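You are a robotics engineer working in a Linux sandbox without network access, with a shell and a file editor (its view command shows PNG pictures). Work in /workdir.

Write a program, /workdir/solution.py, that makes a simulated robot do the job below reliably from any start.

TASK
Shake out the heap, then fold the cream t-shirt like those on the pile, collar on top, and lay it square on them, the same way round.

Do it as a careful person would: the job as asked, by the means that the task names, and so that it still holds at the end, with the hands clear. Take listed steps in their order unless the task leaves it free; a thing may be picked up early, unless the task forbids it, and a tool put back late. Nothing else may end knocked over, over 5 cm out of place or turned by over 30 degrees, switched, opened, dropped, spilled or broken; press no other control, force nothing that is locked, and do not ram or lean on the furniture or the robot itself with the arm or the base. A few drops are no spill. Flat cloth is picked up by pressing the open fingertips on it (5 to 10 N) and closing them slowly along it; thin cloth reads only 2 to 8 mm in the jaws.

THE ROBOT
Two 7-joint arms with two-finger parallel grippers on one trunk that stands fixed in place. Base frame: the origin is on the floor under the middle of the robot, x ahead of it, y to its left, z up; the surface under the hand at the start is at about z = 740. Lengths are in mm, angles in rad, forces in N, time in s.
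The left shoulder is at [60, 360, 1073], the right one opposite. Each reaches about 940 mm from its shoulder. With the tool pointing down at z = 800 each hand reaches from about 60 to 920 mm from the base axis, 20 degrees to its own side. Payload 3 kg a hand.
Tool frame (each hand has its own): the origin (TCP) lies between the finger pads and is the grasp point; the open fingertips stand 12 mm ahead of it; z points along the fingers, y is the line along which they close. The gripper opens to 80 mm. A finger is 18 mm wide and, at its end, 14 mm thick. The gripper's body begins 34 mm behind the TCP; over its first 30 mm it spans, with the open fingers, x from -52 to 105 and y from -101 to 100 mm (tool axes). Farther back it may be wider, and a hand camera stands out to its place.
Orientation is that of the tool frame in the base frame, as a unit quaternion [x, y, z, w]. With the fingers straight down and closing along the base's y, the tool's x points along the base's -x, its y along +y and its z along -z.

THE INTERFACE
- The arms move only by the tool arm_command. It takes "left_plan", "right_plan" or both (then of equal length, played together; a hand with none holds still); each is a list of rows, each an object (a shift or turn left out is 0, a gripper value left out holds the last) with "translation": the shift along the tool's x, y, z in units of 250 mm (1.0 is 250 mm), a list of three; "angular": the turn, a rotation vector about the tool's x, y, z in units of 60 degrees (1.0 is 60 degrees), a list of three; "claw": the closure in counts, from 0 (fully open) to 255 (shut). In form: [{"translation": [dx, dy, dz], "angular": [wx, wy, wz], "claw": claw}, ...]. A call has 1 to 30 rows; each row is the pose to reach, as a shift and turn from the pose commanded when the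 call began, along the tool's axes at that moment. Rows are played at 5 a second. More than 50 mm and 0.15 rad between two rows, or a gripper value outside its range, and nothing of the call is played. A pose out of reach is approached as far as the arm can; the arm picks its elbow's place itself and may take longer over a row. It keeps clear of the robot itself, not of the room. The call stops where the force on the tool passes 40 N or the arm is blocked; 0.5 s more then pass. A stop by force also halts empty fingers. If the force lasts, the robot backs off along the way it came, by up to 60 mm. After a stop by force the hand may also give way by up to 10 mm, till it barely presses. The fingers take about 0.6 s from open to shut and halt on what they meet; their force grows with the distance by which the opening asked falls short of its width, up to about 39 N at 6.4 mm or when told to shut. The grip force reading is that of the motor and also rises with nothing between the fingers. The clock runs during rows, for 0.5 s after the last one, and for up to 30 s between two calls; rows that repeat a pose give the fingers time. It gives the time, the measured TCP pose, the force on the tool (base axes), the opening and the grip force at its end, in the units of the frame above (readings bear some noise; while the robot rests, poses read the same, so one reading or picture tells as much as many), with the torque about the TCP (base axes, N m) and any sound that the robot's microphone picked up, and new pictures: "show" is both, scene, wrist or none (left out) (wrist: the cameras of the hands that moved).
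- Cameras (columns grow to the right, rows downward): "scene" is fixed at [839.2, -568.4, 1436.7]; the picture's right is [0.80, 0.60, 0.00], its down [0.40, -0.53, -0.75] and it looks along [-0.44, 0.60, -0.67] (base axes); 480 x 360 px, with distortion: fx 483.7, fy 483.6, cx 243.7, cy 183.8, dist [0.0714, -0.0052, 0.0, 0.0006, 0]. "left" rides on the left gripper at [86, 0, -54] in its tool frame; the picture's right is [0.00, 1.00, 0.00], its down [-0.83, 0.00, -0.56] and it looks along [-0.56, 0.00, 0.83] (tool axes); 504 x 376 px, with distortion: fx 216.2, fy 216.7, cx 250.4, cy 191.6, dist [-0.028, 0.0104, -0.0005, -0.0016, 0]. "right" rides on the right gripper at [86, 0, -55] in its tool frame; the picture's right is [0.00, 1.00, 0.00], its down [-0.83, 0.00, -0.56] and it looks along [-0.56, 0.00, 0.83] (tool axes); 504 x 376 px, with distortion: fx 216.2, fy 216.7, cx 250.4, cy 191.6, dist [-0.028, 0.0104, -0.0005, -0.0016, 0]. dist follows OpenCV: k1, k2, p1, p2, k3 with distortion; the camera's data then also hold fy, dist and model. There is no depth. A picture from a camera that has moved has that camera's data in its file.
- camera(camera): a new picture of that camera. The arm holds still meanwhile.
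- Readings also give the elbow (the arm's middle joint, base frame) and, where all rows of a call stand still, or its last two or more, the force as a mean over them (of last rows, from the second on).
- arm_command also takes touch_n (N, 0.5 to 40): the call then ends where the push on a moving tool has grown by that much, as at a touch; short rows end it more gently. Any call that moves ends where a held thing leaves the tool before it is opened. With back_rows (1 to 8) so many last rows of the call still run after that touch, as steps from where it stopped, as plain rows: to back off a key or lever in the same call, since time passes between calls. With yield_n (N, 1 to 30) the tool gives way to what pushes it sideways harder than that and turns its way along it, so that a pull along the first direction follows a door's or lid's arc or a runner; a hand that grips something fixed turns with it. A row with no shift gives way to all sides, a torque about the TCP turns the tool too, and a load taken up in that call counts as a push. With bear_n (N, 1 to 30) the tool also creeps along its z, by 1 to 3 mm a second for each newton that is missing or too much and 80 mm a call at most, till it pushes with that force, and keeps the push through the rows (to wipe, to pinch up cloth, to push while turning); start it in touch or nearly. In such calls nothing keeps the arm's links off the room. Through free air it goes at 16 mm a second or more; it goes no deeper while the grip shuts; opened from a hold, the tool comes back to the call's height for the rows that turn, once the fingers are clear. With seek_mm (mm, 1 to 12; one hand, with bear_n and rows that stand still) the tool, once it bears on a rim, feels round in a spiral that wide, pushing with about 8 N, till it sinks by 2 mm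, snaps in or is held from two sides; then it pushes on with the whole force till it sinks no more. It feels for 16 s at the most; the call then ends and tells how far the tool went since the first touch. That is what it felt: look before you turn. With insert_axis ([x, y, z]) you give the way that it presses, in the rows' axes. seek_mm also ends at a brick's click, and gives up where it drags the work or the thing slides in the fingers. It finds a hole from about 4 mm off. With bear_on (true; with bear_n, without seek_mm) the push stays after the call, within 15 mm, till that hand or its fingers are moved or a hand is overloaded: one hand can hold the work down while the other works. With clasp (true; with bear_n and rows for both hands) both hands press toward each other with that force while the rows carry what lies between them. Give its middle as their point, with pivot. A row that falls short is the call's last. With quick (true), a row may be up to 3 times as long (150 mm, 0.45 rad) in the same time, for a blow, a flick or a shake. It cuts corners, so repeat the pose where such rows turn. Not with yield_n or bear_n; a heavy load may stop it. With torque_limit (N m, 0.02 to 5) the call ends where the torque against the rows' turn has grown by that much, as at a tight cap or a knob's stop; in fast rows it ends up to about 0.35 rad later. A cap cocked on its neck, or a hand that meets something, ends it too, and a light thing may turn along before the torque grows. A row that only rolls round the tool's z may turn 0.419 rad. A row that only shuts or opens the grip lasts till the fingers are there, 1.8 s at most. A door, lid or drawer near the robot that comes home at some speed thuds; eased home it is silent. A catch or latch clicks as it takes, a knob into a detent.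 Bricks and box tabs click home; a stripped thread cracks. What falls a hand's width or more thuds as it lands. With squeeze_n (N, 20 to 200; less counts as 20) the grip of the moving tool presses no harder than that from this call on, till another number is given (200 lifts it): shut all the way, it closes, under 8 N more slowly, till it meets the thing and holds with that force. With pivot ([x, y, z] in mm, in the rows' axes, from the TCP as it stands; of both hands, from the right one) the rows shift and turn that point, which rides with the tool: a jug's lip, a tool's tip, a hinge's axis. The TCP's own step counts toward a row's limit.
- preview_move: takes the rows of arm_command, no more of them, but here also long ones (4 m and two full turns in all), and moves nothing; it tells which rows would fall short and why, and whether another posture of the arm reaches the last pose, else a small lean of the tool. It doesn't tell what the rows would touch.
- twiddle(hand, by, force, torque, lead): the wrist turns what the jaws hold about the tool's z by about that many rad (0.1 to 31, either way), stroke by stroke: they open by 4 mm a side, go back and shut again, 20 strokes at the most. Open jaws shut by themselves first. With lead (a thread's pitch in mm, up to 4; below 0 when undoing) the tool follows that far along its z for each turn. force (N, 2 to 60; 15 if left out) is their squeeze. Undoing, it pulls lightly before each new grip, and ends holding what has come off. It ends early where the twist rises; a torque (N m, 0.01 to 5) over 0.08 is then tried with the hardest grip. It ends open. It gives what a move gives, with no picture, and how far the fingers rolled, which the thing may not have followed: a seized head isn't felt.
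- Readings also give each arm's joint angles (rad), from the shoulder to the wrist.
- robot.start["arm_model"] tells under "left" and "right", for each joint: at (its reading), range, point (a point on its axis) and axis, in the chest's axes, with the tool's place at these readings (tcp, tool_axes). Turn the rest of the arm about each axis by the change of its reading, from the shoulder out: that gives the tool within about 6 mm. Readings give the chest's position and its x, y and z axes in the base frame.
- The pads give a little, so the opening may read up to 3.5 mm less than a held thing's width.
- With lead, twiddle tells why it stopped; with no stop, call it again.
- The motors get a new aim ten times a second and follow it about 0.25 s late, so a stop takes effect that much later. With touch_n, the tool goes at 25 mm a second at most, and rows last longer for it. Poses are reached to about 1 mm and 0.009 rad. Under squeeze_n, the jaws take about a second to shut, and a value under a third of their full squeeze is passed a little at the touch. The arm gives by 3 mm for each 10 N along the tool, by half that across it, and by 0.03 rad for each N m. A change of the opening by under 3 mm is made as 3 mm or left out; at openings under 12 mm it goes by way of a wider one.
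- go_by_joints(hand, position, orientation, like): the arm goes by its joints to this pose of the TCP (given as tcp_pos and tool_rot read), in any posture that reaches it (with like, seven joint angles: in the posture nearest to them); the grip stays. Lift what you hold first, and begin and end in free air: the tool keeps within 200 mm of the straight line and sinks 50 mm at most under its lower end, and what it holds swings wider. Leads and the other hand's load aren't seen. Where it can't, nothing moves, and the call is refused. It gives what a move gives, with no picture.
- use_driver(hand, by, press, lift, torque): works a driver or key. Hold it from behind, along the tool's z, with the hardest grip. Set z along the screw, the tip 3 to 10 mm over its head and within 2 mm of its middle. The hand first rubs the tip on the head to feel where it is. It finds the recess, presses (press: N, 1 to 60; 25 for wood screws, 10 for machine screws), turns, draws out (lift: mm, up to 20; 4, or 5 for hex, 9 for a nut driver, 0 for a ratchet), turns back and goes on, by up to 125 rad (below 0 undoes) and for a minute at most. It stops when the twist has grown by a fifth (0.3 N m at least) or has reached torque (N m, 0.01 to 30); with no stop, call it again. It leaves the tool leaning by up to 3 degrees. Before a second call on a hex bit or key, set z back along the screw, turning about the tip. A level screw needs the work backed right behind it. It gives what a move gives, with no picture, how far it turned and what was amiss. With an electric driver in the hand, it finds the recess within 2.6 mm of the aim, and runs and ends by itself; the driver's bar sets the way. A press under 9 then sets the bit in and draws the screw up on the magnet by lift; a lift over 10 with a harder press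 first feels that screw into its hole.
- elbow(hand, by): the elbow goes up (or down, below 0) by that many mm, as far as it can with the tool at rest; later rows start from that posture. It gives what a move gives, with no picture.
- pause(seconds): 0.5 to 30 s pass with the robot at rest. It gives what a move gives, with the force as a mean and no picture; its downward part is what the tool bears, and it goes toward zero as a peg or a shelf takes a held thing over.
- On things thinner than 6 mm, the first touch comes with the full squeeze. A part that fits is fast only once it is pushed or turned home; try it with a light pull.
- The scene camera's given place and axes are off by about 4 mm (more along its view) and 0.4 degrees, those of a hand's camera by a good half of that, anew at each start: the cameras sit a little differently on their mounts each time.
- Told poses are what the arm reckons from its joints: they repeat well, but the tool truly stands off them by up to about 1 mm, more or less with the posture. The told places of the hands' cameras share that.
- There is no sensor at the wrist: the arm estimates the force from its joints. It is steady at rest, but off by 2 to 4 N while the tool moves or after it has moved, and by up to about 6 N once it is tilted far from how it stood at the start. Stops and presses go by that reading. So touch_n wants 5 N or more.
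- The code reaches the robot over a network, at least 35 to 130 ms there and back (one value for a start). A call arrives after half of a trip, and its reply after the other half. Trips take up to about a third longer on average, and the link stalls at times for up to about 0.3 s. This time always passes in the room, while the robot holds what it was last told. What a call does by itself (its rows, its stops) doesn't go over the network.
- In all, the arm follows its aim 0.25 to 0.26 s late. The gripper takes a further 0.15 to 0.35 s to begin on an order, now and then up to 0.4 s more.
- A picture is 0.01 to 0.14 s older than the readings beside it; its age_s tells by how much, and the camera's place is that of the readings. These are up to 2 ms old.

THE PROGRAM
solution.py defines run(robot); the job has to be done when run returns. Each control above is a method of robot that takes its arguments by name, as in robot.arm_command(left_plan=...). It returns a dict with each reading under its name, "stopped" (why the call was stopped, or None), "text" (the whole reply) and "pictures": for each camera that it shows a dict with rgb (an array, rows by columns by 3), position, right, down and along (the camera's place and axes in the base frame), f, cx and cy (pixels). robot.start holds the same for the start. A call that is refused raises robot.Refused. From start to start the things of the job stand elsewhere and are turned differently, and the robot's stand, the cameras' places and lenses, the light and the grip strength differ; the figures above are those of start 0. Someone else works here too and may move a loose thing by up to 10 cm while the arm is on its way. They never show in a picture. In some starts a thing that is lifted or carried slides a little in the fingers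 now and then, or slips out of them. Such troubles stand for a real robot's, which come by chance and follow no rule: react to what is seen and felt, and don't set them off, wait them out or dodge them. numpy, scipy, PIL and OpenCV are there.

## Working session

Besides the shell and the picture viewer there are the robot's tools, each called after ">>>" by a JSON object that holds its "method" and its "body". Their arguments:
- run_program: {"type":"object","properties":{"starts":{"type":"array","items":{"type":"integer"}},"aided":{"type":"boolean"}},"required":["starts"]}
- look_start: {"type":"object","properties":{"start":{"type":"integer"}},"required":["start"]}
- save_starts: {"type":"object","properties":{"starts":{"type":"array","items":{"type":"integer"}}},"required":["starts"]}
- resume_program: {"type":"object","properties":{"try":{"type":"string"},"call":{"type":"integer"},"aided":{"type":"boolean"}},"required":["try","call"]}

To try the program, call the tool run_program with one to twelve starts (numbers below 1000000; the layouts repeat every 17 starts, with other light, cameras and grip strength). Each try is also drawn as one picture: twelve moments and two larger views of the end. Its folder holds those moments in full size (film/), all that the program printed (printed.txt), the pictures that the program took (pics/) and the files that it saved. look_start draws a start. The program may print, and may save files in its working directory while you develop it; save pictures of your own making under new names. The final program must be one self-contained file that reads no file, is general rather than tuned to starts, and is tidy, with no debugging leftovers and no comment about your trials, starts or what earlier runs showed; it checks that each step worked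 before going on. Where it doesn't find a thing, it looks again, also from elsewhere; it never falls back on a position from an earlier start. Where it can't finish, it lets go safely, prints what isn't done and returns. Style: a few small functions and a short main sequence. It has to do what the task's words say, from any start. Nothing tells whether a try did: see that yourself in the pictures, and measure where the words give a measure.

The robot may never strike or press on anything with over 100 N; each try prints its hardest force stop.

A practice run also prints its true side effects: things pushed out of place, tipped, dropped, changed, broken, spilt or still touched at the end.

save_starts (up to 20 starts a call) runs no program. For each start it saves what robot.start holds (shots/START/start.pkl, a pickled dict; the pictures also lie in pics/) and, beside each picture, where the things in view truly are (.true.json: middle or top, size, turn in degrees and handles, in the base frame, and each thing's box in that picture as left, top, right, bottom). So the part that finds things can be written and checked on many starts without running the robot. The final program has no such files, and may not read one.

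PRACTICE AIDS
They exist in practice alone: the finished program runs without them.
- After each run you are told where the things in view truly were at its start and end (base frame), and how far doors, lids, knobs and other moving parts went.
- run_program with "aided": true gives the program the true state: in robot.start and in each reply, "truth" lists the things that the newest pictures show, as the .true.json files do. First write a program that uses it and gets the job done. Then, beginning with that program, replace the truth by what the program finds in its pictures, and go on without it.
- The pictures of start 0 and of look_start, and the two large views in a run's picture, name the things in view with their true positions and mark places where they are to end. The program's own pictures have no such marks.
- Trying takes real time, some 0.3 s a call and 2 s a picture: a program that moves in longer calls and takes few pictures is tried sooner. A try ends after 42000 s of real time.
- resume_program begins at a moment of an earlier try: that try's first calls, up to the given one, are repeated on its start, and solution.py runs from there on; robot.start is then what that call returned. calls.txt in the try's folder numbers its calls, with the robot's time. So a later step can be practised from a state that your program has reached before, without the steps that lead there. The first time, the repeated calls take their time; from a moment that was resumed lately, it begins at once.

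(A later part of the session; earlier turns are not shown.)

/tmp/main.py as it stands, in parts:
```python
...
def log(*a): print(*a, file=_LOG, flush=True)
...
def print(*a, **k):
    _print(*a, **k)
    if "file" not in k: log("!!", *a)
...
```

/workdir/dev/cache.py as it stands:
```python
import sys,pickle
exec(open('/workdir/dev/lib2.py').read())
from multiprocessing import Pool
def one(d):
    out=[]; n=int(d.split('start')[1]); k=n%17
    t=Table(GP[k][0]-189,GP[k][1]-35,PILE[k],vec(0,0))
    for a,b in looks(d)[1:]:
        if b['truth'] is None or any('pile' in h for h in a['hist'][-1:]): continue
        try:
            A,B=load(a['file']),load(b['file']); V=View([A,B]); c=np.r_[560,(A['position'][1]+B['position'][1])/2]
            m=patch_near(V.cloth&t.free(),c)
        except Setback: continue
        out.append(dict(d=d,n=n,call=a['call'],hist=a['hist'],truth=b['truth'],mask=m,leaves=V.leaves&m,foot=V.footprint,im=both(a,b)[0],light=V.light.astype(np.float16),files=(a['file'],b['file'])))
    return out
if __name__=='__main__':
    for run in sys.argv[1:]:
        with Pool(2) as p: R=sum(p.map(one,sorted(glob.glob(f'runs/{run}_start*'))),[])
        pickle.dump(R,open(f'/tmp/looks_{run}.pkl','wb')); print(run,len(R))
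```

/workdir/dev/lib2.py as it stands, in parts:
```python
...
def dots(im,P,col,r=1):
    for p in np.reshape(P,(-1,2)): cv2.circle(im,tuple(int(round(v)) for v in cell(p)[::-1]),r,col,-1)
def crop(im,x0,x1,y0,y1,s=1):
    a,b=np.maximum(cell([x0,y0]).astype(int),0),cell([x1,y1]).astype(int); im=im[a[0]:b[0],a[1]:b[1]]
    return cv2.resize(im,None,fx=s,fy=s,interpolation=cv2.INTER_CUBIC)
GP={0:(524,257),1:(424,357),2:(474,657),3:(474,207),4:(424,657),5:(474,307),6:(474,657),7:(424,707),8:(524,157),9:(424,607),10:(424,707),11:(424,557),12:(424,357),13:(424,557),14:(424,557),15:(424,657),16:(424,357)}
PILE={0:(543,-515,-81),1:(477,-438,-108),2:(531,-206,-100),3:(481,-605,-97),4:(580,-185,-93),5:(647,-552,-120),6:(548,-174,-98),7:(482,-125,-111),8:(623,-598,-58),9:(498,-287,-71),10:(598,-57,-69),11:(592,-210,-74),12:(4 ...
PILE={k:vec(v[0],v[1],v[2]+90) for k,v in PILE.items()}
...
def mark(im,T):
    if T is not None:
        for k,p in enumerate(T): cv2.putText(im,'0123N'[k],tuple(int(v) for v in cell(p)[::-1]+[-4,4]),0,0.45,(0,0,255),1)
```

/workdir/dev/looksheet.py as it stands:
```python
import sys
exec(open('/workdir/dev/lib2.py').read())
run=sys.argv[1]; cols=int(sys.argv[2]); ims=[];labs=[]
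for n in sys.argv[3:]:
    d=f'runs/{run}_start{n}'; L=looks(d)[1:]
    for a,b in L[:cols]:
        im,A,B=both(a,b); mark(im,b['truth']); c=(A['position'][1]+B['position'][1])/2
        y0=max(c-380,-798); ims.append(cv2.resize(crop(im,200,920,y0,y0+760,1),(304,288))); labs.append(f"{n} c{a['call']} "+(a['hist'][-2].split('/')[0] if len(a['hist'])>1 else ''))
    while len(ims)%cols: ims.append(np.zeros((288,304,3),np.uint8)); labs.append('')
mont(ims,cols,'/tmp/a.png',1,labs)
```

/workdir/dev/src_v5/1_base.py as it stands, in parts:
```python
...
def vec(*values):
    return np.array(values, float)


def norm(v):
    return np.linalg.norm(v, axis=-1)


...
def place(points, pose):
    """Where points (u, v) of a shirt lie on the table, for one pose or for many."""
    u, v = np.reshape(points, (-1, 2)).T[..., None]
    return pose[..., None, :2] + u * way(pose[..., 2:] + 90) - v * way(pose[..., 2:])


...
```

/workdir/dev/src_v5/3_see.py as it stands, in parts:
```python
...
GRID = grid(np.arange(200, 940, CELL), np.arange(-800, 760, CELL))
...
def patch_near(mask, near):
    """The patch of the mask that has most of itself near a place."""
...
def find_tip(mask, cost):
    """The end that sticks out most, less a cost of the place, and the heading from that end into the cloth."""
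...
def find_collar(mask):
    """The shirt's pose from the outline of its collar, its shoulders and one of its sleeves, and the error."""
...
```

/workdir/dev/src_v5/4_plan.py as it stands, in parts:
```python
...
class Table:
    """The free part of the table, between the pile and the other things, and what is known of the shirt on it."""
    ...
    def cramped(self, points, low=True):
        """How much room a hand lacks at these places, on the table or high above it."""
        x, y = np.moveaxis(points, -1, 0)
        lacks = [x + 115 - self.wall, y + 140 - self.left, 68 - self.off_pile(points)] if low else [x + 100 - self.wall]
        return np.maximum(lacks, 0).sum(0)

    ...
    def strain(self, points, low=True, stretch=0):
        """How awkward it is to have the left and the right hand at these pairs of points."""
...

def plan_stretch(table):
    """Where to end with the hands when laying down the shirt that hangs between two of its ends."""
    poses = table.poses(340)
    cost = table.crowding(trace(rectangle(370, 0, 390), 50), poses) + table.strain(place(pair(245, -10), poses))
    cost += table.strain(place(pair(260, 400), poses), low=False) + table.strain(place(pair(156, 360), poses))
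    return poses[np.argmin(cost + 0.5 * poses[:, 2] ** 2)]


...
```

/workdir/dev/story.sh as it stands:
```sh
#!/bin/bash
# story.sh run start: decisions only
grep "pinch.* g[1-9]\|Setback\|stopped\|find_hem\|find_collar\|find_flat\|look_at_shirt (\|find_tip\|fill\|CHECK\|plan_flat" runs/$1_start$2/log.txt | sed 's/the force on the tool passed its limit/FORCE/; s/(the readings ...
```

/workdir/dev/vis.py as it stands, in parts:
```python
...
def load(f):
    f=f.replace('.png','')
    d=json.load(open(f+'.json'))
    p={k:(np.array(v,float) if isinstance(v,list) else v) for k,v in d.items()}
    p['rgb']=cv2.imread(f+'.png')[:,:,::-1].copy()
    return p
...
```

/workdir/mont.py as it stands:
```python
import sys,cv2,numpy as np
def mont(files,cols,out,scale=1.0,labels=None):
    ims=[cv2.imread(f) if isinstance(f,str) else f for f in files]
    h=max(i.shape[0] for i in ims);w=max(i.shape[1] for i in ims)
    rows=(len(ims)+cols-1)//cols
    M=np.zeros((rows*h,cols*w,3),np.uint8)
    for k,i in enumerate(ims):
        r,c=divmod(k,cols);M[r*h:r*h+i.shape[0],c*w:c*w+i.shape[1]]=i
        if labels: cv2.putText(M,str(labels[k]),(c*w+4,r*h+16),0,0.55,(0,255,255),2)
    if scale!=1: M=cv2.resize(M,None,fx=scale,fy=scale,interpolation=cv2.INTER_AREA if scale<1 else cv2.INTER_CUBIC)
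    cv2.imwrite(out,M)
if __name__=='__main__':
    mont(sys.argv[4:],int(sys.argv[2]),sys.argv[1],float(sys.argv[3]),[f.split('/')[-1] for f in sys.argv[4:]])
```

```bash
cd /workdir; for n in 255 258 264 266 271 268; do echo "=== $n"; bash dev/story.sh 030 $n | cut -c1-230 | head -40; done
```

```text
=== 255

LOOK a25 | hem 21.4 | flat 24.0 | col 13.2 | tip [636.2,-265.9],104.2 |12 [26] T l [634,-263,758] w4.3 g14 f4  | tip [516.2,-99.3],69.5 |20 [47] T r [518,-96,755] w4.6 g17 f3  |22 [53] taut
LOOK a140 | hem 4.1 | flat 6.5 | col 4.6
31 [68] spread_by_hem/pinch l [426,-46,755] w39.6 g1 f3 r [421,-350,755] w40.0 g0 f5 
32 [70] spread_by_hem/pinch l [444,-46,755] w3.0 g7 f9 r [437,-350,755] w3.1 g12 f5  | plan [828.0,-87.4,0.0]
LOOK a166 | hem 3.0 | flat 2.3 | col 4.3
44 [102] fold_sides/pinch l [367,2,755] w3.6 g39 f9 r [787,6,756] w3.9 g39 f7 
LOOK a90 |   fill 0.95 box 196 486 widths at 0,-190,-100,100,220 [191. 194. 192. 189. 187.]
LOOK a90 |   fill 0.92 box 202 488 widths at 0,-190,-100,100,220 [192. 196. 189. 189. 188.]
66 [154] lay_on_pile/pinch l [688,-59,757] w6.6 g14 f9 r [605,-186,757] w7.2 g21 f8 
!! Setback: forced by the harness |85 [204] take_off/pinch r [490,-488,802] w6.8 g12 f7 
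LOOK a43 | hem 18.2 | flat 24.0 | col 8.3 | tip [491.3,-285.4],66.6 |96 [227] T l [492,-286,757] w52.0 g1 f3  |97 [231] T l [493,-282,757] w4.3 g39 f4  | tip [546.1,-106.4],98.7 |106 [253] T r [547,-102,758] w6.3 g9 f14  |108 [260
LOOK a104 | hem 9.7 | flat 11.3 | col 5.0 | tip [555.1,-25.3],-23.2 |119 [279] T l [558,-27,755] w4.5 g16 f4  | tip [636.2,-117.5],110.6 |127 [297] T r [635,-114,755] w5.5 g14 f4 
LOOK a99 | hem 9.1 | flat 23.4 | col 4.1 | tip [505.0,-132.2],-32.3 | tip [782.0,-420.8],124.5 | tip [505.0,-132.2],-32.3 | tip [543.6,-136.8],73.9 |149 [343] T r [546,-133,755] w5.2 g13 f3  |153 [352] open_up/lay_stretched l [399
!! Setback: a move ended early: stopped in row 5 (right hand): the arm was blocked (forearm on something outside); the commanded pose is now the measured one
LOOK a48 | hem 16.5 | flat 24.0 | col 9.4 | tip [489.4,-230.6],65.6 |167 [378] T l [491,-229,758] w8.2 g38 f10 
!! Setback: no cloth is in view
LOOK a23 | hem 20.5 | flat 24.0 | col 13.0 | tip [668.1,-208.9],124.4 |187 [422] T l [666,-206,757] w4.2 g39 f1  | tip [550.6,-123.0],67.3 |196 [445] T r [552,-119,755] w4.0 g12 f2 
LOOK a126 | hem 1.8 | flat 11.1 | col 5.5
209 [471] spread_by_hem/pinch l [474,-5,755] w3.4 g10 f11 r [454,-303,755] w3.3 g12 f5  | plan [828.0,-93.7,0.0]
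=== 258

LOOK a28 | hem 21.4 | flat 24.0 | col 12.8 | tip [610.2,-391.4],101.1 |12 [19] T r [609,-387,755] w5.1 g6 f2 
LOOK a41 | hem 14.7 | flat 24.0 | col 9.7 | tip [561.6,-7.9],-85.6 |22 [38] T l [562,-12,756] w4.6 g22 f1  | tip [574.4,-158.4],93.6 |30 [56] T r [576,-154,757] w8.1 g5 f9 
LOOK a81 | hem 10.9 | flat 24.0 | col 6.2 | tip [545.8,-271.0],2.1 |43 [85] T l [544,-268,756] w4.3 g5 f2  | tip [561.3,-155.4],84.3 |51 [104] T r [561,-152,755] w6.2 g8 f4  |53 [111] open_up/lay_stretched l [453,14,1176] w0.0 g0 
!! Setback: a hand does not hold the shirt
LOOK a59 | hem 17.9 | flat 24.0 | col 4.8 | tip [475.5,-393.0],30.9 |67 [140] T l [474,-390,758] w4.3 g23 f3  | tip [506.6,-135.6],65.0 |76 [163] T r [509,-132,756] w6.8 g12 f7  |78 [170] taut
LOOK a108 | hem 8.6 | flat 9.9 | col 5.2 | tip [516.6,-242.5],-14.3 |89 [190] T l [521,-244,755] w4.6 g3 f1  | tip [499.7,-153.6],68.1 |97 [210] T r [501,-150,757] w7.3 g9 f11  |99 [217] open_up/lay_stretched l [452,14,1175] w0.0 
!! Setback: a hand does not hold the shirt
LOOK a56 | hem 16.4 | flat 24.0 | col 5.4 | tip [474.3,-423.2],57.9 |114 [244] T r [477,-420,755] w4.3 g10 f5 
LOOK a42 | hem 18.4 | flat 24.0 | col 8.1 | tip [558.2,-27.0],-98.0 |124 [264] T l [557,-31,754] w11.3 g1 f2 
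!! Setback: no cloth is in view
LOOK a36 | hem 17.9 | flat 24.0 | col 10.6 | tip [610.3,-289.3],94.0 |143 [306] T l [608,-285,758] w7.6 g3 f1  | tip [613.8,-100.3],90.7 |152 [331] T r [614,-96,755] w5.1 g12 f2 
LOOK a102 | hem 10.0 | flat 24.0 | col 2.7 | tip [498.8,-80.6],-44.2 | tip [785.4,-461.7],122.0 |164 [357] T l [502,-83,755] w5.1 g11 f3 r [783,-458,755] w4.3 g23 f2 
LOOK a129 | hem 2.9 | flat 11.0 | col 4.1
177 [384] spread_by_hem/pinch l [430,-92,754] w3.5 g8 f7 r [470,-403,754] w3.0 g23 f8  | plan [814.0,-172.3,-5.0]
LOOK a171 | hem 2.2 | flat 2.0 | col 5.3
188 [413] fold_sides/pinch l [353,-44,756] w42.4 g1 f2 r [779,-89,755] w42.9 g0 f4 
189 [421] fold_sides/pinch l [354,-44,754] w4.3 g8 f7 r [780,-89,755] w3.8 g23 f8 
LOOK a96 |   fill 0.93 box 211 495 widths at 0,-190,-100,100,220 [205. 206. 206. 200. 191.]
LOOK a96 |   fill 0.93 box 210 495 widths at 0,-190,-100,100,220 [206. 207. 207. 200. 191.]
209 [465] lay_on_pile/pinch l [634,-86,757] w58.9 g2 f4 r [555,-231,758] w59.7 g0 f3 
210 [473] lay_on_pile/pinch l [635,-86,756] w8.4 g6 f9 r [555,-230,756] w5.7 g23 f10 
=== 264

LOOK a27 | hem 21.3 | flat 24.0 | col 12.4 | tip [545.7,25.5],106.6 |12 [20] T l [544,29,755] w4.3 g24 f3  | tip [587.8,65.4],138.9
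LOOK a132 | hem 4.1 | flat 9.9 | col 5.4
32 [65] spread_by_hem/pinch l [435,224,755] w3.0 g12 f4 r [435,-76,755] w2.9 g11 f7  | plan [798.0,10.4,-15.0]
LOOK a163 | hem 1.5 | flat 2.2 | col 5.7
44 [100] fold_sides/pinch l [327,42,755] w4.1 g8 f6 r [729,-64,755] w4.0 g9 f7 
LOOK a92 |   fill 0.92 box 201 496 widths at 0,-190,-100,100,220 [195. 197. 196. 190. 183.]
56 [129] lay_on_pile/pinch l [518,88,757] w14.3 g1 f4 r [490,-62,758] w14.9 g1 f3 stopped in row 6 (left hand): the held thing left the tool; the commanded pose is now the measured one
!! Setback: a move ended early: stopped in row 6 (left hand): the held thing left the tool; the commanded pose is now the measured one
LOOK a85 | hem 10.4 | flat 4.5 | col 5.6 | tip [308.9,121.8],-54.5 |65 [145] T l [312,118,755] w4.9 g6 f2  | tip [483.9,29.9],75.9 |73 [166] T r [485,34,755] w8.3 g14 f6  |75 [173] taut
LOOK a80 | hem 13.5 | flat 24.0 | col 6.6 | tip [568.7,187.1],-22.2 |86 [195] T l [572,185,755] w4.3 g5 f1  | tip [560.3,-20.8],54.2 |94 [214] T r [564,-18,756] w7.2 g2 f5 
LOOK a102 | hem 10.7 | flat 24.0 | col 6.5 | tip [493.6,185.4],-26.3 |107 [245] T l [494,185,755] w52.4 g1 f2  |108 [248] T l [497,184,756] w4.5 g3 f1  | tip [526.7,6.1],50.1 |116 [268] T r [529,9,755] w5.1 g2 f3 
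LOOK a97 | hem 11.2 | flat 8.5 | col 5.7 | tip [514.5,172.3],-29.2 |131 [300] T l [519,171,755] w3.8 g24 f1  | tip [461.0,42.0],91.5 |140 [324] T r [460,46,755] w4.7 g24 f2 
LOOK a101 | hem 9.2 | flat 15.3 | col 4.2 | tip [765.6,-174.5],133.8 | tip [469.3,151.5],-37.6 | tip [765.6,-174.5],133.8 |153 [353] T r [763,-172,756] w6.1 g10 f3 
LOOK a53 | hem 16.4 | flat 12.0 | col 5.6 | tip [564.5,140.1],-68.1 |163 [374] T l [566,136,756] w7.9 g16 f6  | tip [581.0,83.1],71.1 |171 [394] T r [582,87,755] w4.5 g24 f4 
LOOK a125 | hem 2.8 | flat 11.0 | col 5.9
185 [425] spread_by_hem/pinch l [484,246,754] w2.8 g7 f12 r [458,-36,757] w4.2 g9 f6  | plan [798.0,11.6,-15.0]
LOOK a163 | hem 3.3 | flat 1.2 | col 5.4
197 [458] fold_sides/pinch l [320,42,755] w4.2 g15 f8 r [719,-79,755] w4.3 g17 f9 
LOOK a91 |   fill 0.92 box 204 491 widths at 0,-190,-100,100,220 [199. 199. 197. 190. 170.]
=== 266

LOOK a27 | hem 21.4 | flat 24.0 | col 12.7 | tip [562.3,-35.4],70.0 |12 [21] T l [564,-32,756] w6.1 g8 f6  | tip [534.6,65.0],101.2 |20 [42] T r [534,68,755] w4.3 g4 f2 
LOOK a118 | hem 7.2 | flat 11.3 | col 2.6 | tip [825.7,401.2],-117.1 | tip [457.0,95.1],30.1 | tip [827.7,375.6],-163.0 |34 [74] T l [824,374,757] w4.5 g21 f6  | tip [580.9,6.4],130.5 |42 [94] T r [578,10,756] w7.2 g9 f3 
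LOOK a118 | hem 6.8 | flat 11.5 | col 1.8 | tip [792.3,388.6],-133.5 | tip [438.1,67.6],27.8 | tip [794.3,377.0],-157.1 |55 [123] T l [790,375,755] w4.9 g9 f4  | tip [537.6,77.7],103.1
LOOK a96 | hem 7.9 | flat 11.1 | col 4.8 | tip [445.0,100.7],13.0 |76 [173] T l [449,102,755] w5.1 g4 f3  | tip [471.6,34.8],40.4 |84 [193] T r [475,37,755] w4.7 g6 f3 
LOOK a93 | hem 11.2 | flat 24.0 | col 3.2 | tip [781.0,374.2],-119.9 | tip [534.7,-49.0],40.6 |98 [226] T l [780,371,755] w5.3 g5 f1 r [538,-46,756] w4.2 g6 f1 
LOOK a133 | hem 3.5 | flat 9.9 | col 5.4 | tip [739.7,-108.1],116.9 |111 [257] T l [737,-106,766] w0.0 g16 f2 
!! Setback: a hand does not hold the shirt
LOOK a133 | hem 3.7 | flat 10.8 | col 5.5 | tip [738.9,-106.0],116.9 |120 [277] T l [735,-104,767] w0.0 g17 f2 
!! Setback: a hand does not hold the shirt
LOOK a133 | hem 3.5 | flat 9.9 | col 4.2 | tip [739.2,-107.1],117.1 |129 [297] T l [736,-104,767] w0.0 g16 f2 
!! Setback: a hand does not hold the shirt
LOOK a133 | hem 3.5 | flat 9.9 | col 4.2 | tip [739.0,-105.9],117.3 |138 [317] T l [736,-104,767] w0.0 g16 f2 
!! Setback: a hand does not hold the shirt
LOOK a133 | hem 3.6 | flat 10.8 | col 4.5 | tip [738.9,-105.9],117.2 |147 [338] T l [736,-104,767] w0.0 g16 f2 
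!! Setback: a hand does not hold the shirt
LOOK a133 | hem 3.6 | flat 10.2 | col 4.7 | tip [739.5,-108.1],117.1 |156 [359] T l [737,-105,767] w0.0 g17 f3 
!! Setback: a hand does not hold the shirt
LOOK a133 | hem 3.6 | flat 10.2 | col 4.6 | tip [738.8,-105.9],117.1 |165 [380] T l [736,-104,767] w0.0 g16 f2 
!! Setback: a hand does not hold the shirt
LOOK a133 | hem 3.6 | flat 10.0 | col 4.7 | tip [738.2,-105.4],116.3 |174 [400] T l [735,-103,766] w0.0 g16 f2 
!! Setback: a hand does not hold the shirt
LOOK a133 | hem 3.5 | flat 10.5 | col 4.7 | tip [738.3,-105.3],116.9 |183 [420] T l [736,-103,765] w0.0 g16 f3 
!! Setback: a hand does not hold the shirt
LOOK a133 | hem 3.6 | flat 11.0 | col 4.4 | tip [738.2,-105.4],116.6 |192 [440] T l [735,-103,766] w0.0 g16 f2 
!! Setback: a hand does not hold the shirt
LOOK a133 | hem 3.5 | flat 9.9 | col 5.0 | tip [739.1,-107.2],117.0 |201 [459] T l [736,-105,767] w0.0 g17 f2 
!! Setback: a hand does not hold the shirt
LOOK a133 | hem 3.5 | flat 11.1 | col 4.1 | tip [738.6,-105.1],116.9 |210 [479] T l [735,-103,766] w0.0 g17 f2 
!! Setback: a hand does not hold the shirt
=== 271

LOOK a26 | hem 21.3 | flat 24.0 | col 13.4 | tip [547.5,-170.1],103.4 |12 [20] T l [546,-166,755] w4.2 g32 f2  | tip [585.5,15.4],122.6 |20 [42] T r [583,19,755] w5.4 g16 f1  |22 [49] taut
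LOOK a141 | hem 2.9 | flat 9.6 | col 6.0
32 [67] spread_by_hem/pinch l [429,57,754] w2.9 g6 f8 r [443,-242,754] w3.4 g9 f11  | plan [776.0,77.9,20.0]
LOOK a165 | hem 1.9 | flat 1.7 | col 5.6
44 [105] fold_sides/pinch l [714,151,755] w4.0 g12 f8 r [310,5,754] w4.2 g11 f8 
LOOK a92 |   fill 0.93 box 199 498 widths at 0,-190,-100,100,220 [194. 193. 197. 190. 184.]
LOOK a92 |   fill 0.93 box 199 496 widths at 0,-190,-100,100,220 [193. 191. 195. 189. 183.]
65 [150] lay_on_pile/pinch l [494,103,757] w15.7 g1 f4 r [534,-44,756] w13.6 g1 f4 stopped in row 6 (right hand): the held thing left the tool; the commanded pose is now the measured one
!! Setback: a move ended early: stopped in row 6 (right hand): the held thing left the tool; the commanded pose is now the measured one
LOOK a86 | hem 10.5 | flat 4.2 | col 5.1 | tip [284.2,63.6],-30.3 |80 [179] T l [287,62,755] w4.2 g32 f2  | tip [472.2,-11.5],64.2 |88 [200] T r [474,-7,756] w6.7 g15 f6 
LOOK a94 | hem 10.2 | flat 21.8 | col 5.1 | tip [594.0,6.1],-15.7 |101 [227] T l [598,5,755] w3.8 g11 f3  | tip [655.5,-10.6],138.2 |109 [245] T r [652,-8,755] w6.1 g14 f2 
LOOK a97 | hem 13.1 | flat 24.0 | col 5.7 | tip [537.9,-97.4],6.7 |123 [277] T l [542,-96,755] w5.0 g13 f3 
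!! Setback: no cloth is in view
LOOK a32 | hem 20.4 | flat 24.0 | col 12.5 | tip [661.3,-182.7],140.7 |142 [316] T l [659,-180,756] w6.2 g8 f1  | tip [507.0,62.9],95.8 |150 [335] T r [506,67,756] w12.8 g2 f5  |152 [342] open_up/lay_stretched l [486,182,1175] w4.
!! Setback: a hand does not hold the shirt
LOOK a30 | hem 20.1 | flat 24.0 | col 11.3 | tip [629.2,-193.1],161.0 |166 [369] T l [626,-192,756] w5.8 g14 f1 
!! Setback: no cloth is in view
LOOK a41 | hem 20.2 | flat 24.0 | col 11.1 | tip [638.2,-219.5],118.3 |186 [413] T l [636,-217,759] w6.6 g24 f5  | tip [483.7,-14.1],119.8 |194 [434] T r [481,-11,754] w3.5 g32 f1 
LOOK a111 | hem 7.3 | flat 10.6 | col 2.7 | tip [791.8,154.9],-137.3 | tip [448.8,-162.1],26.3 |206 [458] T l [790,152,756] w7.4 g5 f3 r [452,-161,755] w4.3 g14 f1 
LOOK a130 | hem 2.5 | flat 11.1 | col 4.3
=== 268

LOOK a28 | hem 21.4 | flat 24.0 | col 12.1 | tip [601.4,34.7],109.3 |12 [24] T l [600,38,755] w4.8 g13 f1  | tip [589.7,76.4],120.2 |20 [43] T r [588,80,755] w4.4 g40 f1 
LOOK a92 | hem 10.4 | flat 24.0 | col 4.8 | tip [503.0,123.0],-12.6 |33 [69] T l [507,123,755] w5.4 g17 f2  | tip [437.1,47.2],60.4 |41 [90] T r [439,50,755] w4.0 g16 f2 
LOOK a103 | hem 10.3 | flat 24.0 | col 4.9 | tip [458.8,270.5],-42.6 |55 [119] T l [462,267,755] w4.2 g5 f2  | tip [547.7,43.2],58.0 |63 [139] T r [550,47,754] w5.2 g16 f3 
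LOOK a126 | hem 3.2 | flat 11.1 | col 4.5 | tip [706.1,-136.0],96.5 |78 [173] T l [703,-134,756] w4.0 g40 f1  | tip [542.7,46.8],110.2 |86 [193] T r [542,51,755] w4.6 g8 f0 
LOOK a113 | hem 6.8 | flat 11.4 | col 3.8 | tip [407.9,71.8],17.6 | tip [796.8,328.2],-145.6 | tip [407.9,71.8],17.6 |99 [220] T l [412,73,755] w12.0 g1 f2  | tip [463.1,80.1],80.6 |108 [243] T r [464,84,755] w6.2 g15 f5  |110 [25
LOOK a87 | hem 10.1 | flat 24.0 | col 4.7 | tip [489.5,155.4],-26.8 |122 [272] T l [492,153,754] w4.4 g11 f2  | tip [653.1,53.9],113.7 |130 [290] T r [652,58,755] w5.8 g5 f1 
LOOK a102 | hem 10.4 | flat 10.7 | col 2.5 | tip [445.3,252.2],-38.5 | tip [708.4,-127.2],133.0 |144 [319] T l [448,249,755] w8.0 g0 f2 r [706,-124,754] w5.0 g10 f1 
LOOK a135 | hem 2.7 | flat 9.9 | col 4.9
157 [345] spread_by_hem/pinch l [447,301,754] w3.2 g15 f4 r [414,-10,754] w2.8 g9 f8  | plan [784.0,34.6,-20.0]
LOOK a170 | hem 1.7 | flat 1.0 | col 5.2
168 [378] fold_sides/pinch l [314,107,754] w4.0 g12 f8 r [712,-49,754] w4.0 g7 f7 
LOOK a95 |   fill 0.94 box 202 504 widths at 0,-190,-100,100,220 [196. 197. 194. 197. 202.]
180 [411] lay_on_pile/pinch l [540,114,756] w6.0 g28 f9 r [489,-32,756] w7.2 g8 f9 
```

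```bash
cd /workdir; python3 dev/cache.py 030; python3 dev/looksheet.py 030 6 255 258 264 271 268
```

```text
030 103
```

View /tmp/a.png

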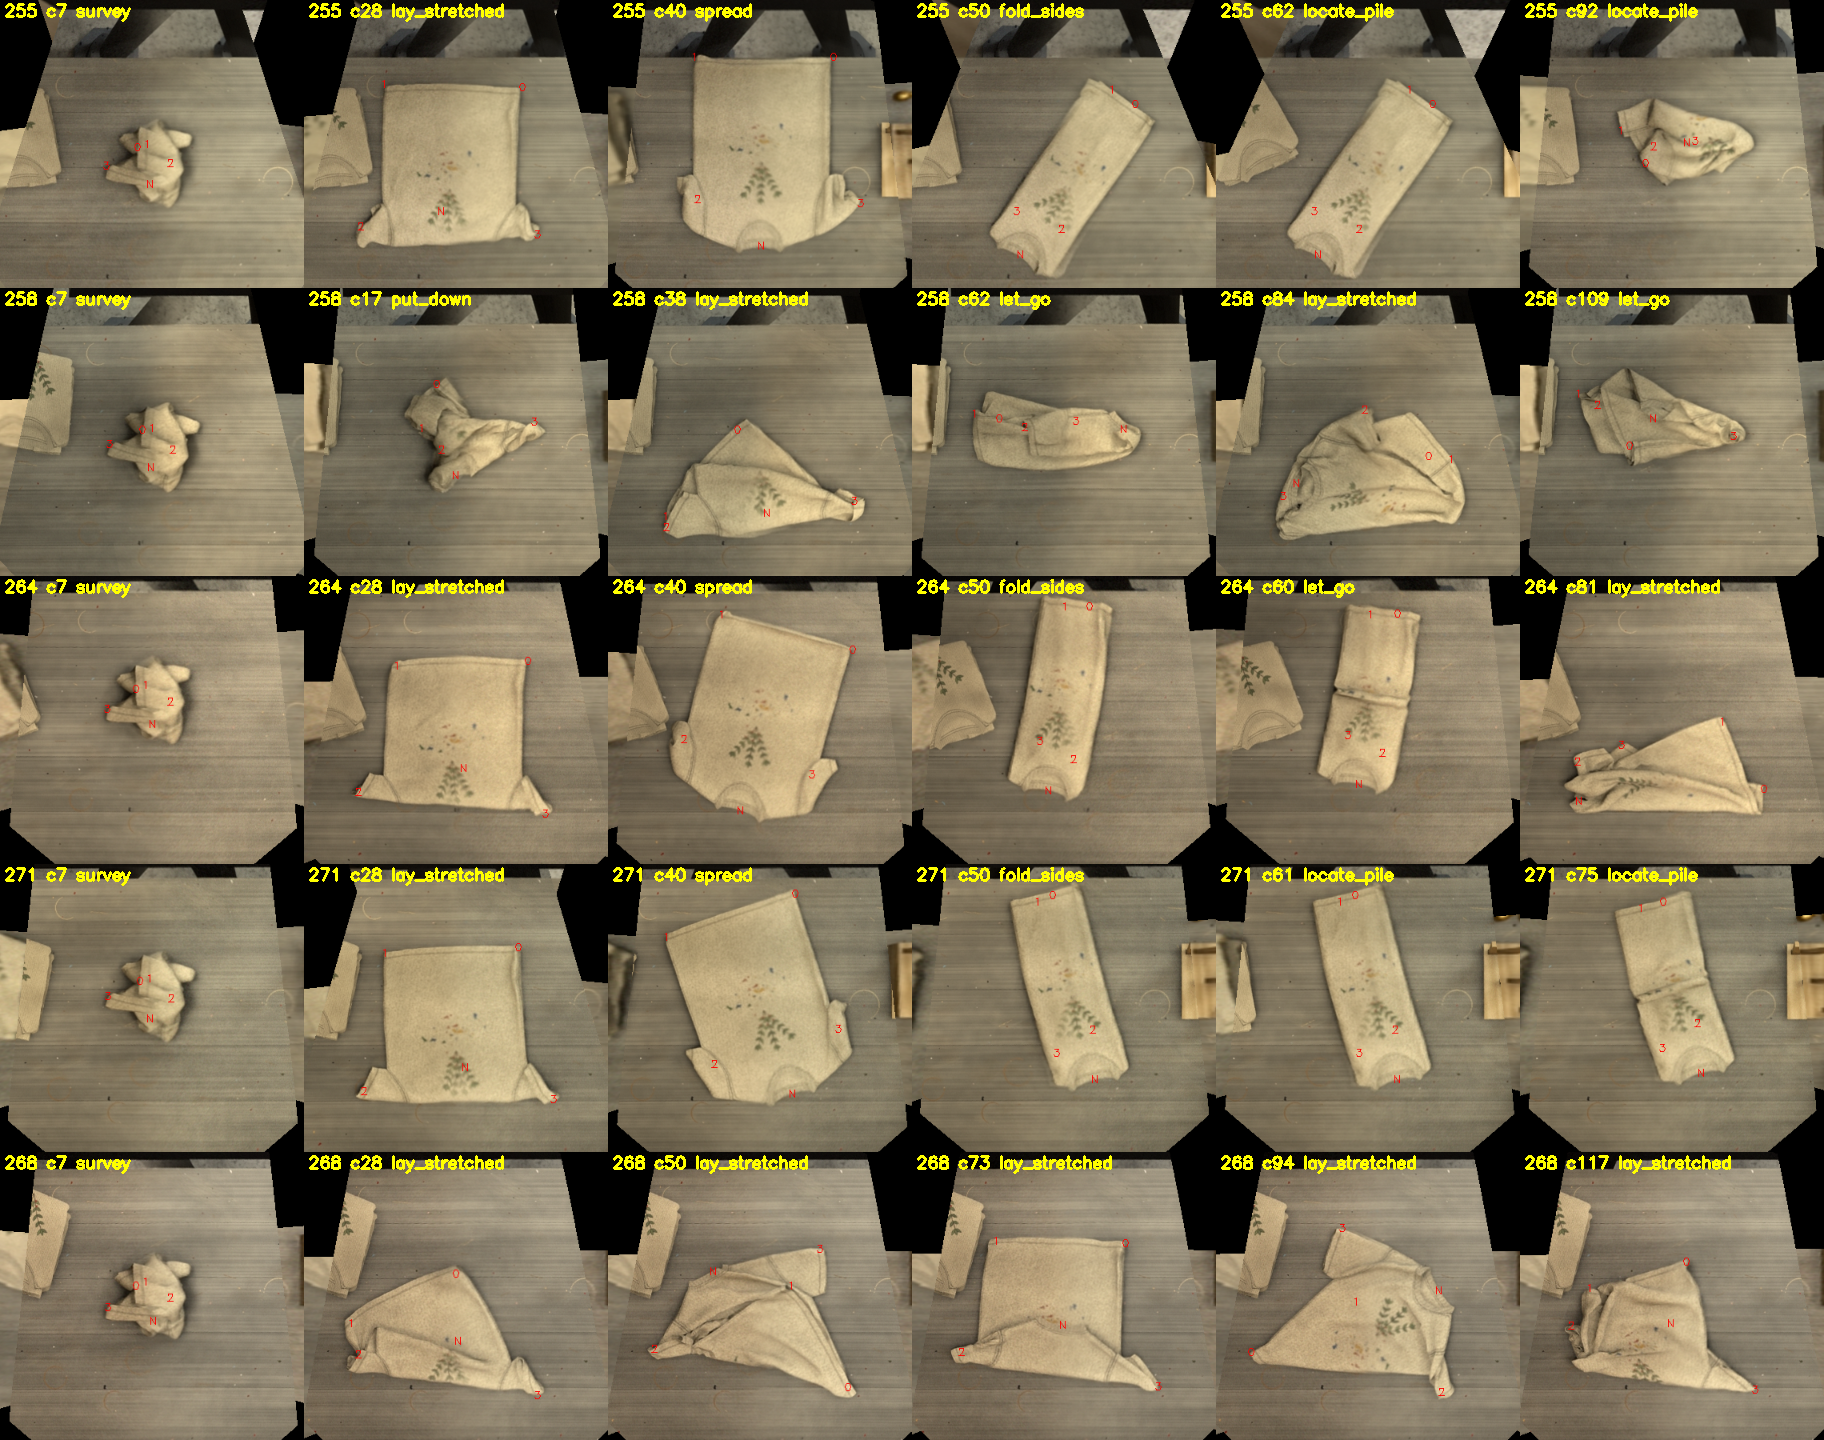

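```bash
cd /workdir; cat dev/junk.py; echo; echo ----; cat dev/tips.py; ls /tmp/*.pkl
```

```text
import pickle,sys
exec(open('/workdir/dev/lib2.py').read())
R=sum((pickle.load(open(f'/tmp/looks_{r}.pkl','rb')) for r in ('025','026','027')),[])
J=[]
for r in R:
    if not any(h.startswith('lay_stretched') for h in r['hist'][-3:]): continue
    he=find_hem(r['mask'])[1]
    if he<6.4: continue
    J.append(r)
pickle.dump(J,open('/tmp/junk.pkl','wb'))
ims=[];labs=[]
for i,r in enumerate(J):
    im=r['im'].copy(); mark(im,r['truth']); c=GRID[r['mask']].mean(0); y0=max(c[1]-330,-798); ims.append(cv2.resize(crop(im,320,920,y0,y0+660),(275,250))); labs.append(f"{i}: {r['n']} c{r['call']} {find_collar(r['mask'])[1]:.1f}")
mont(ims,8,'/tmp/a.png',1,labs); print(len(J))

----
import sys
exec(open('/workdir/dev/lib2.py').read())
ims=[];labs=[]
for d in sum((sorted(glob.glob(f'runs/{r}_start*')) for r in sys.argv[1:]),[]):
    L=open(d+'/log.txt').read().split('\n')
    for s in shots(d):
        if s['hist'] and s['hist'][-1].endswith('shake_by_tip') and s['cam']=='right' and s['truth'] is not None:
            i=[k for k,l in enumerate(L) if l.startswith(f"{s['call']} pic")][0]
            m=[re.search(r'find_tip \(\[(.*), (.*)\], (.*)\)',l) for l in L[i:i+3] if 'find_tip' in l]
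            w=[re.search(r' r \[.*?\] w([\d.]+)',l).group(1) for l in L[i:i+8] if 'pinch' in l and ' r [' in l]
            if not m or len(w)<2: continue
            x,y,a=map(float,m[0].groups()); im=rgbtop(load(s['file'])); x0,y0=x-130,y-70
            im=crop(im,x0,x0+260,y0,y0+260,1.7); f=lambda p:tuple(int(v) for v in ((np.array(p[:2])-[x0,y0])*.85)[::-1])
            for j,p in enumerate(s['truth']): cv2.putText(im,'0123N'[j],tuple(np.array(f(p))+[-4,4]),0,0.45,(0,0,255),1)
            cv2.line(im,f([x,y]+26*way(a+90)),f([x,y]-26*way(a+90)),(255,0,0),1)
            ims.append(cv2.resize(im,(220,220))); labs.append(f"{d[-3:]} c{s['call']} w{[v for v in w if float(v)<20][:1]}")
mont(ims,8,'/tmp/a.png',1,labs)
/tmp/junk.pkl
/tmp/looks_023.pkl
/tmp/looks_025.pkl
/tmp/looks_025old.pkl
/tmp/looks_026.pkl
/tmp/looks_027.pkl
/tmp/looks_030.pkl
```

```bash
cd /workdir; sed -i "s/('025','026','027')/('025','026','027','030')/; s/(275,250)/(220,200)/; s/mont(ims,8/mont(ims,9/" dev/junk.py; python3 dev/junk.py
```

```text
55
```

View /tmp/a.png

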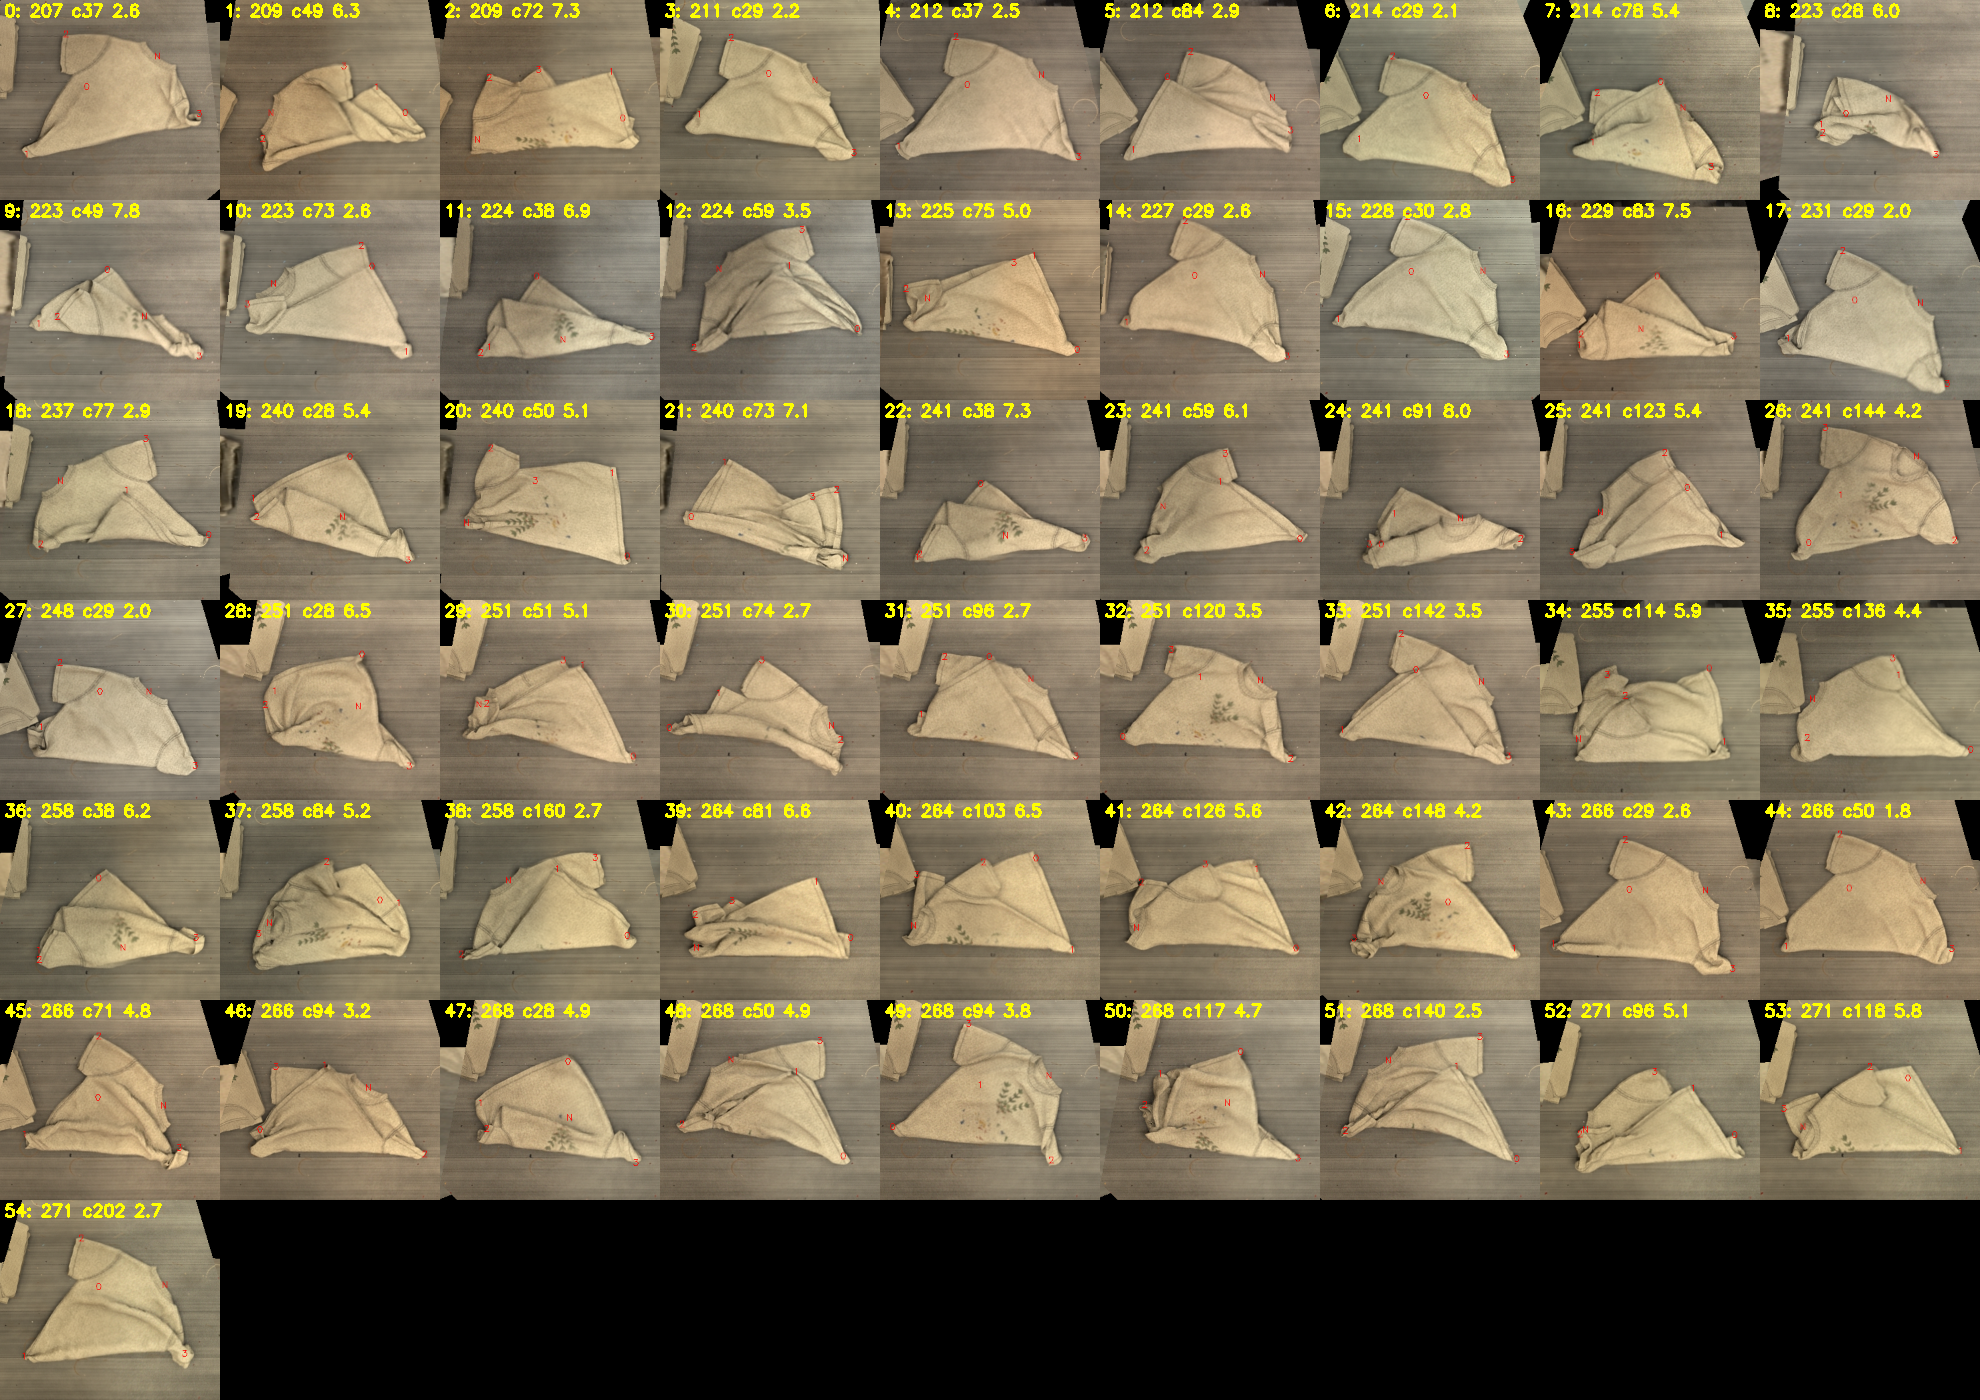

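```bash
cd /workdir; cat > dev/twotips.py <<'E'
import pickle,sys
exec(open('/workdir/dev/lib2.py').read())
J=pickle.load(open('/tmp/junk.pkl','rb'))
ims=[];labs=[];out=[]
for i,r in enumerate(J):
    if find_collar(r['mask'])[1]<4.3: continue
    k=r['n']%17; t=Table(GP[k][0]-189,GP[k][1]-35,PILE[k],vec(0,0))
    L=open(r['d']+'/log.txt').read().split('\n'); j=[a for a,l in enumerate(L) if l.startswith(f"{r['call']} pic")][0]
    plan=np.array(ast.literal_eval([l for l in L[:j] if 'plan_stretch' in l][-1].split('plan_stretch')[1].strip()))
    foot=patch_near(r['mask']&r['foot'],GRID[r['mask']].mean(0))
    a,b=place([[250,0],[60,400]],plan)
    A=find_tip(foot,lambda p:0.8*norm(p-a)); B=find_tip(foot,lambda p:0.8*norm(p-b))
    P=np.array([A[0],B[0]]); T=r['truth'][:,:2]
    who=['0123N'[np.argmin(norm(T-p))]+f"{norm(T-p).min():3.0f}" for p in P]
    print(i,r['n'],'L',k,plan.round(),'area',r['mask'].sum()*4//1000,who,P.round().tolist(),round(A[1]),round(B[1]),'span',round(norm(P[0]-P[1])),'strain',round(t.strain(P)),'cramp',t.cramped(P).round())
    out.append((i,k,A,B))
    im=r['im'].copy(); mark(im,r['truth']); dots(im,P,(255,0,0),4); c=GRID[r['mask']].mean(0); y0=max(c[1]-330,-798); ims.append(cv2.resize(crop(im,320,920,y0,y0+660),(275,250))); labs.append(f"{i}: {r['n']} c{r['call']}")
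mont(ims,7,'/tmp/a.png',1,labs); pickle.dump(out,open('/tmp/two.pkl','wb'))
E
python3 dev/twotips.py; cat runs/029_start8/printed.txt | head -20; ls runs/029_start8
```

```text
1 209 L 5 [ 740. -120.    5.] area 85 ['0 76', '3 15'] [[721.0, 130.0], [533.0, -96.0]] -102 -43 span 294 strain 19 cramp [0. 0.]
2 209 L 5 [ 740. -120.    5.] area 97 ['0 71', '3 12'] [[738.0, 124.0], [539.0, -153.0]] -109 -13 span 341 strain 70 cramp [0. 0.]
7 214 L 10 [786. 277. -10.] area 82 ['3 32', '0 14'] [[851.0, 465.0], [578.0, 301.0]] -147 -18 span 319 strain 48180 cramp [31.  0.]
8 223 L 2 [726. 167. -10.] area 48 ['3 13', '3 46'] [[772.0, 299.0], [743.0, 283.0]] -133 -84 span 33 strain 50478 cramp [0. 0.]
9 223 L 2 [726. 167. -10.] area 56 ['3 15', '0 14'] [[775.0, 411.0], [540.0, 150.0]] -112 -8 span 351 strain 93 cramp [0. 0.]
11 224 L 3 [ 736. -220.    5.] area 67 ['3 12', '0 18'] [[730.0, 32.0], [566.0, -295.0]] -82 8 span 366 strain 219 cramp [0. 0.]
13 225 L 4 [716. 206. -10.] area 92 ['0 21', '1 21'] [[769.0, 450.0], [500.0, 325.0]] -117 -26 span 296 strain 65849 cramp [0. 0.]
16 229 L 8 [ 756. -254.    0.] area 69 ['3 24', '0 14'] [[749.0, -30.0], [562.0, -248.0]] -83 -5 span 287 strain 698 cramp [0. 0.]
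19 240 L 2 [724. 190. -15.] area 86 ['3 14', '0 19'] [[787.0, 409.0], [499.0, 217.0]] -127 -12 span 346 strain 4661 cramp [0. 0.]
20 240 L 2 [724. 190. -15.] area 112 ['0 16', '1  3'] [[798.0, 418.0], [537.0, 382.0]] -131 -48 span 264 strain 198209 cramp [0. 0.]
21 240 L 2 [724. 190. -15.] area 87 ['N 10', '2 16'] [[793.0, 415.0], [598.0, 385.0]] -99 -29 span 197 strain 143342 cramp [0. 0.]
22 241 L 3 [ 752. -221.    5.] area 66 ['3 11', '0 15'] [[745.0, 33.0], [580.0, -265.0]] -84 7 span 341 strain 329 cramp [1. 0.]
23 241 L 3 [ 752. -221.    5.] area 91 ['0 10', '3  2'] [[727.0, 19.0], [483.0, -210.0]] -108 -27 span 335 strain 240 cramp [0. 0.]
24 241 L 3 [ 752. -221.    5.] area 62 ['2  8', '1 67'] [[736.0, 1.0], [598.0, -344.0]] -85 12 span 372 strain 365 cramp [0. 0.]
25 241 L 3 [ 752. -221.    5.] area 93 ['1 59', '2  8'] [[748.0, 21.0], [487.0, -200.0]] -103 -23 span 343 strain 379 cramp [0. 0.]
28 251 L 13 [744. 110. -10.] area 91 ['3 10', '0 20'] [[809.0, 305.0], [499.0, 153.0]] -128 -33 span 345 strain 4184 cramp [0. 0.]
29 251 L 13 [744. 110. -10.] area 87 ['0 12', '3 16'] [[793.0, 357.0], [516.0, 156.0]] -118 -13 span 342 strain 369 cramp [0. 0.]
34 255 L 0 [ 768. -178.    0.] area 104 ['1 35', '0 33'] [[780.0, 26.0], [555.0, -25.0]] -116 -23 span 231 strain 10901 cramp [0. 0.]
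35 255 L 0 [ 768. -178.    0.] area 99 ['0 23', '3 11'] [[774.0, 78.0], [505.0, -132.0]] -104 -32 span 341 strain 383 cramp [0. 0.]
36 258 L 3 [ 754. -220.    5.] area 81 ['3 15', '0 22'] [[744.0, 11.0], [546.0, -271.0]] -81 2 span 345 strain 384 cramp [0. 0.]
37 258 L 3 [ 754. -220.    5.] area 108 ['1139', '2 13'] [[768.0, -23.0], [517.0, -243.0]] -147 -14 span 334 strain 1612 cramp [0. 0.]
39 264 L 9 [748.  60.  -5.] area 80 ['0 41', '1 12'] [[770.0, 284.0], [569.0, 187.0]] -125 -22 span 224 strain 19922 cramp [0. 0.]
40 264 L 9 [748.  60.  -5.] area 101 ['1  8', '0 16'] [[766.0, 301.0], [494.0, 185.0]] -126 -26 span 295 strain 20742 cramp [0. 0.]
41 264 L 9 [748.  60.  -5.] area 97 ['0 10', '1 24'] [[770.0, 302.0], [514.0, 172.0]] -130 -29 span 287 strain 13435 cramp [0. 0.]
45 266 L 11 [766. 137.  -5.] area 96 ['3 27', '2 16'] [[787.0, 355.0], [445.0, 101.0]] -73 13 span 427 strain 111 cramp [0. 0.]
47 268 L 13 [744. 107. -10.] area 92 ['3 18', '0  5'] [[791.0, 330.0], [503.0, 123.0]] -121 -13 span 355 strain 229 cramp [0. 0.]
48 268 L 13 [744. 107. -10.] area 103 ['0 10', '3 18'] [[798.0, 352.0], [459.0, 270.0]] -127 -43 span 349 strain 68689 cramp [0. 0.]
50 268 L 13 [744. 107. -10.] area 87 ['3 19', '0 19'] [[788.0, 320.0], [490.0, 155.0]] -111 -27 span 341 strain 2484 cramp [0. 0.]
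52 271 L 16 [766. -77.   0.] area 94 ['0 53', '1 17'] [[775.0, 156.0], [594.0, 6.0]] -115 -16 span 235 strain 375 cramp [0. 0.]
53 271 L 16 [766. -77.   0.] area 97 ['1 18', '2 18'] [[765.0, 158.0], [538.0, -97.0]] -125 7 span 342 strain 140 cramp [0. 0.]
calls.txt
film
film.png
log.txt
pics
printed.txt
solution.py
```

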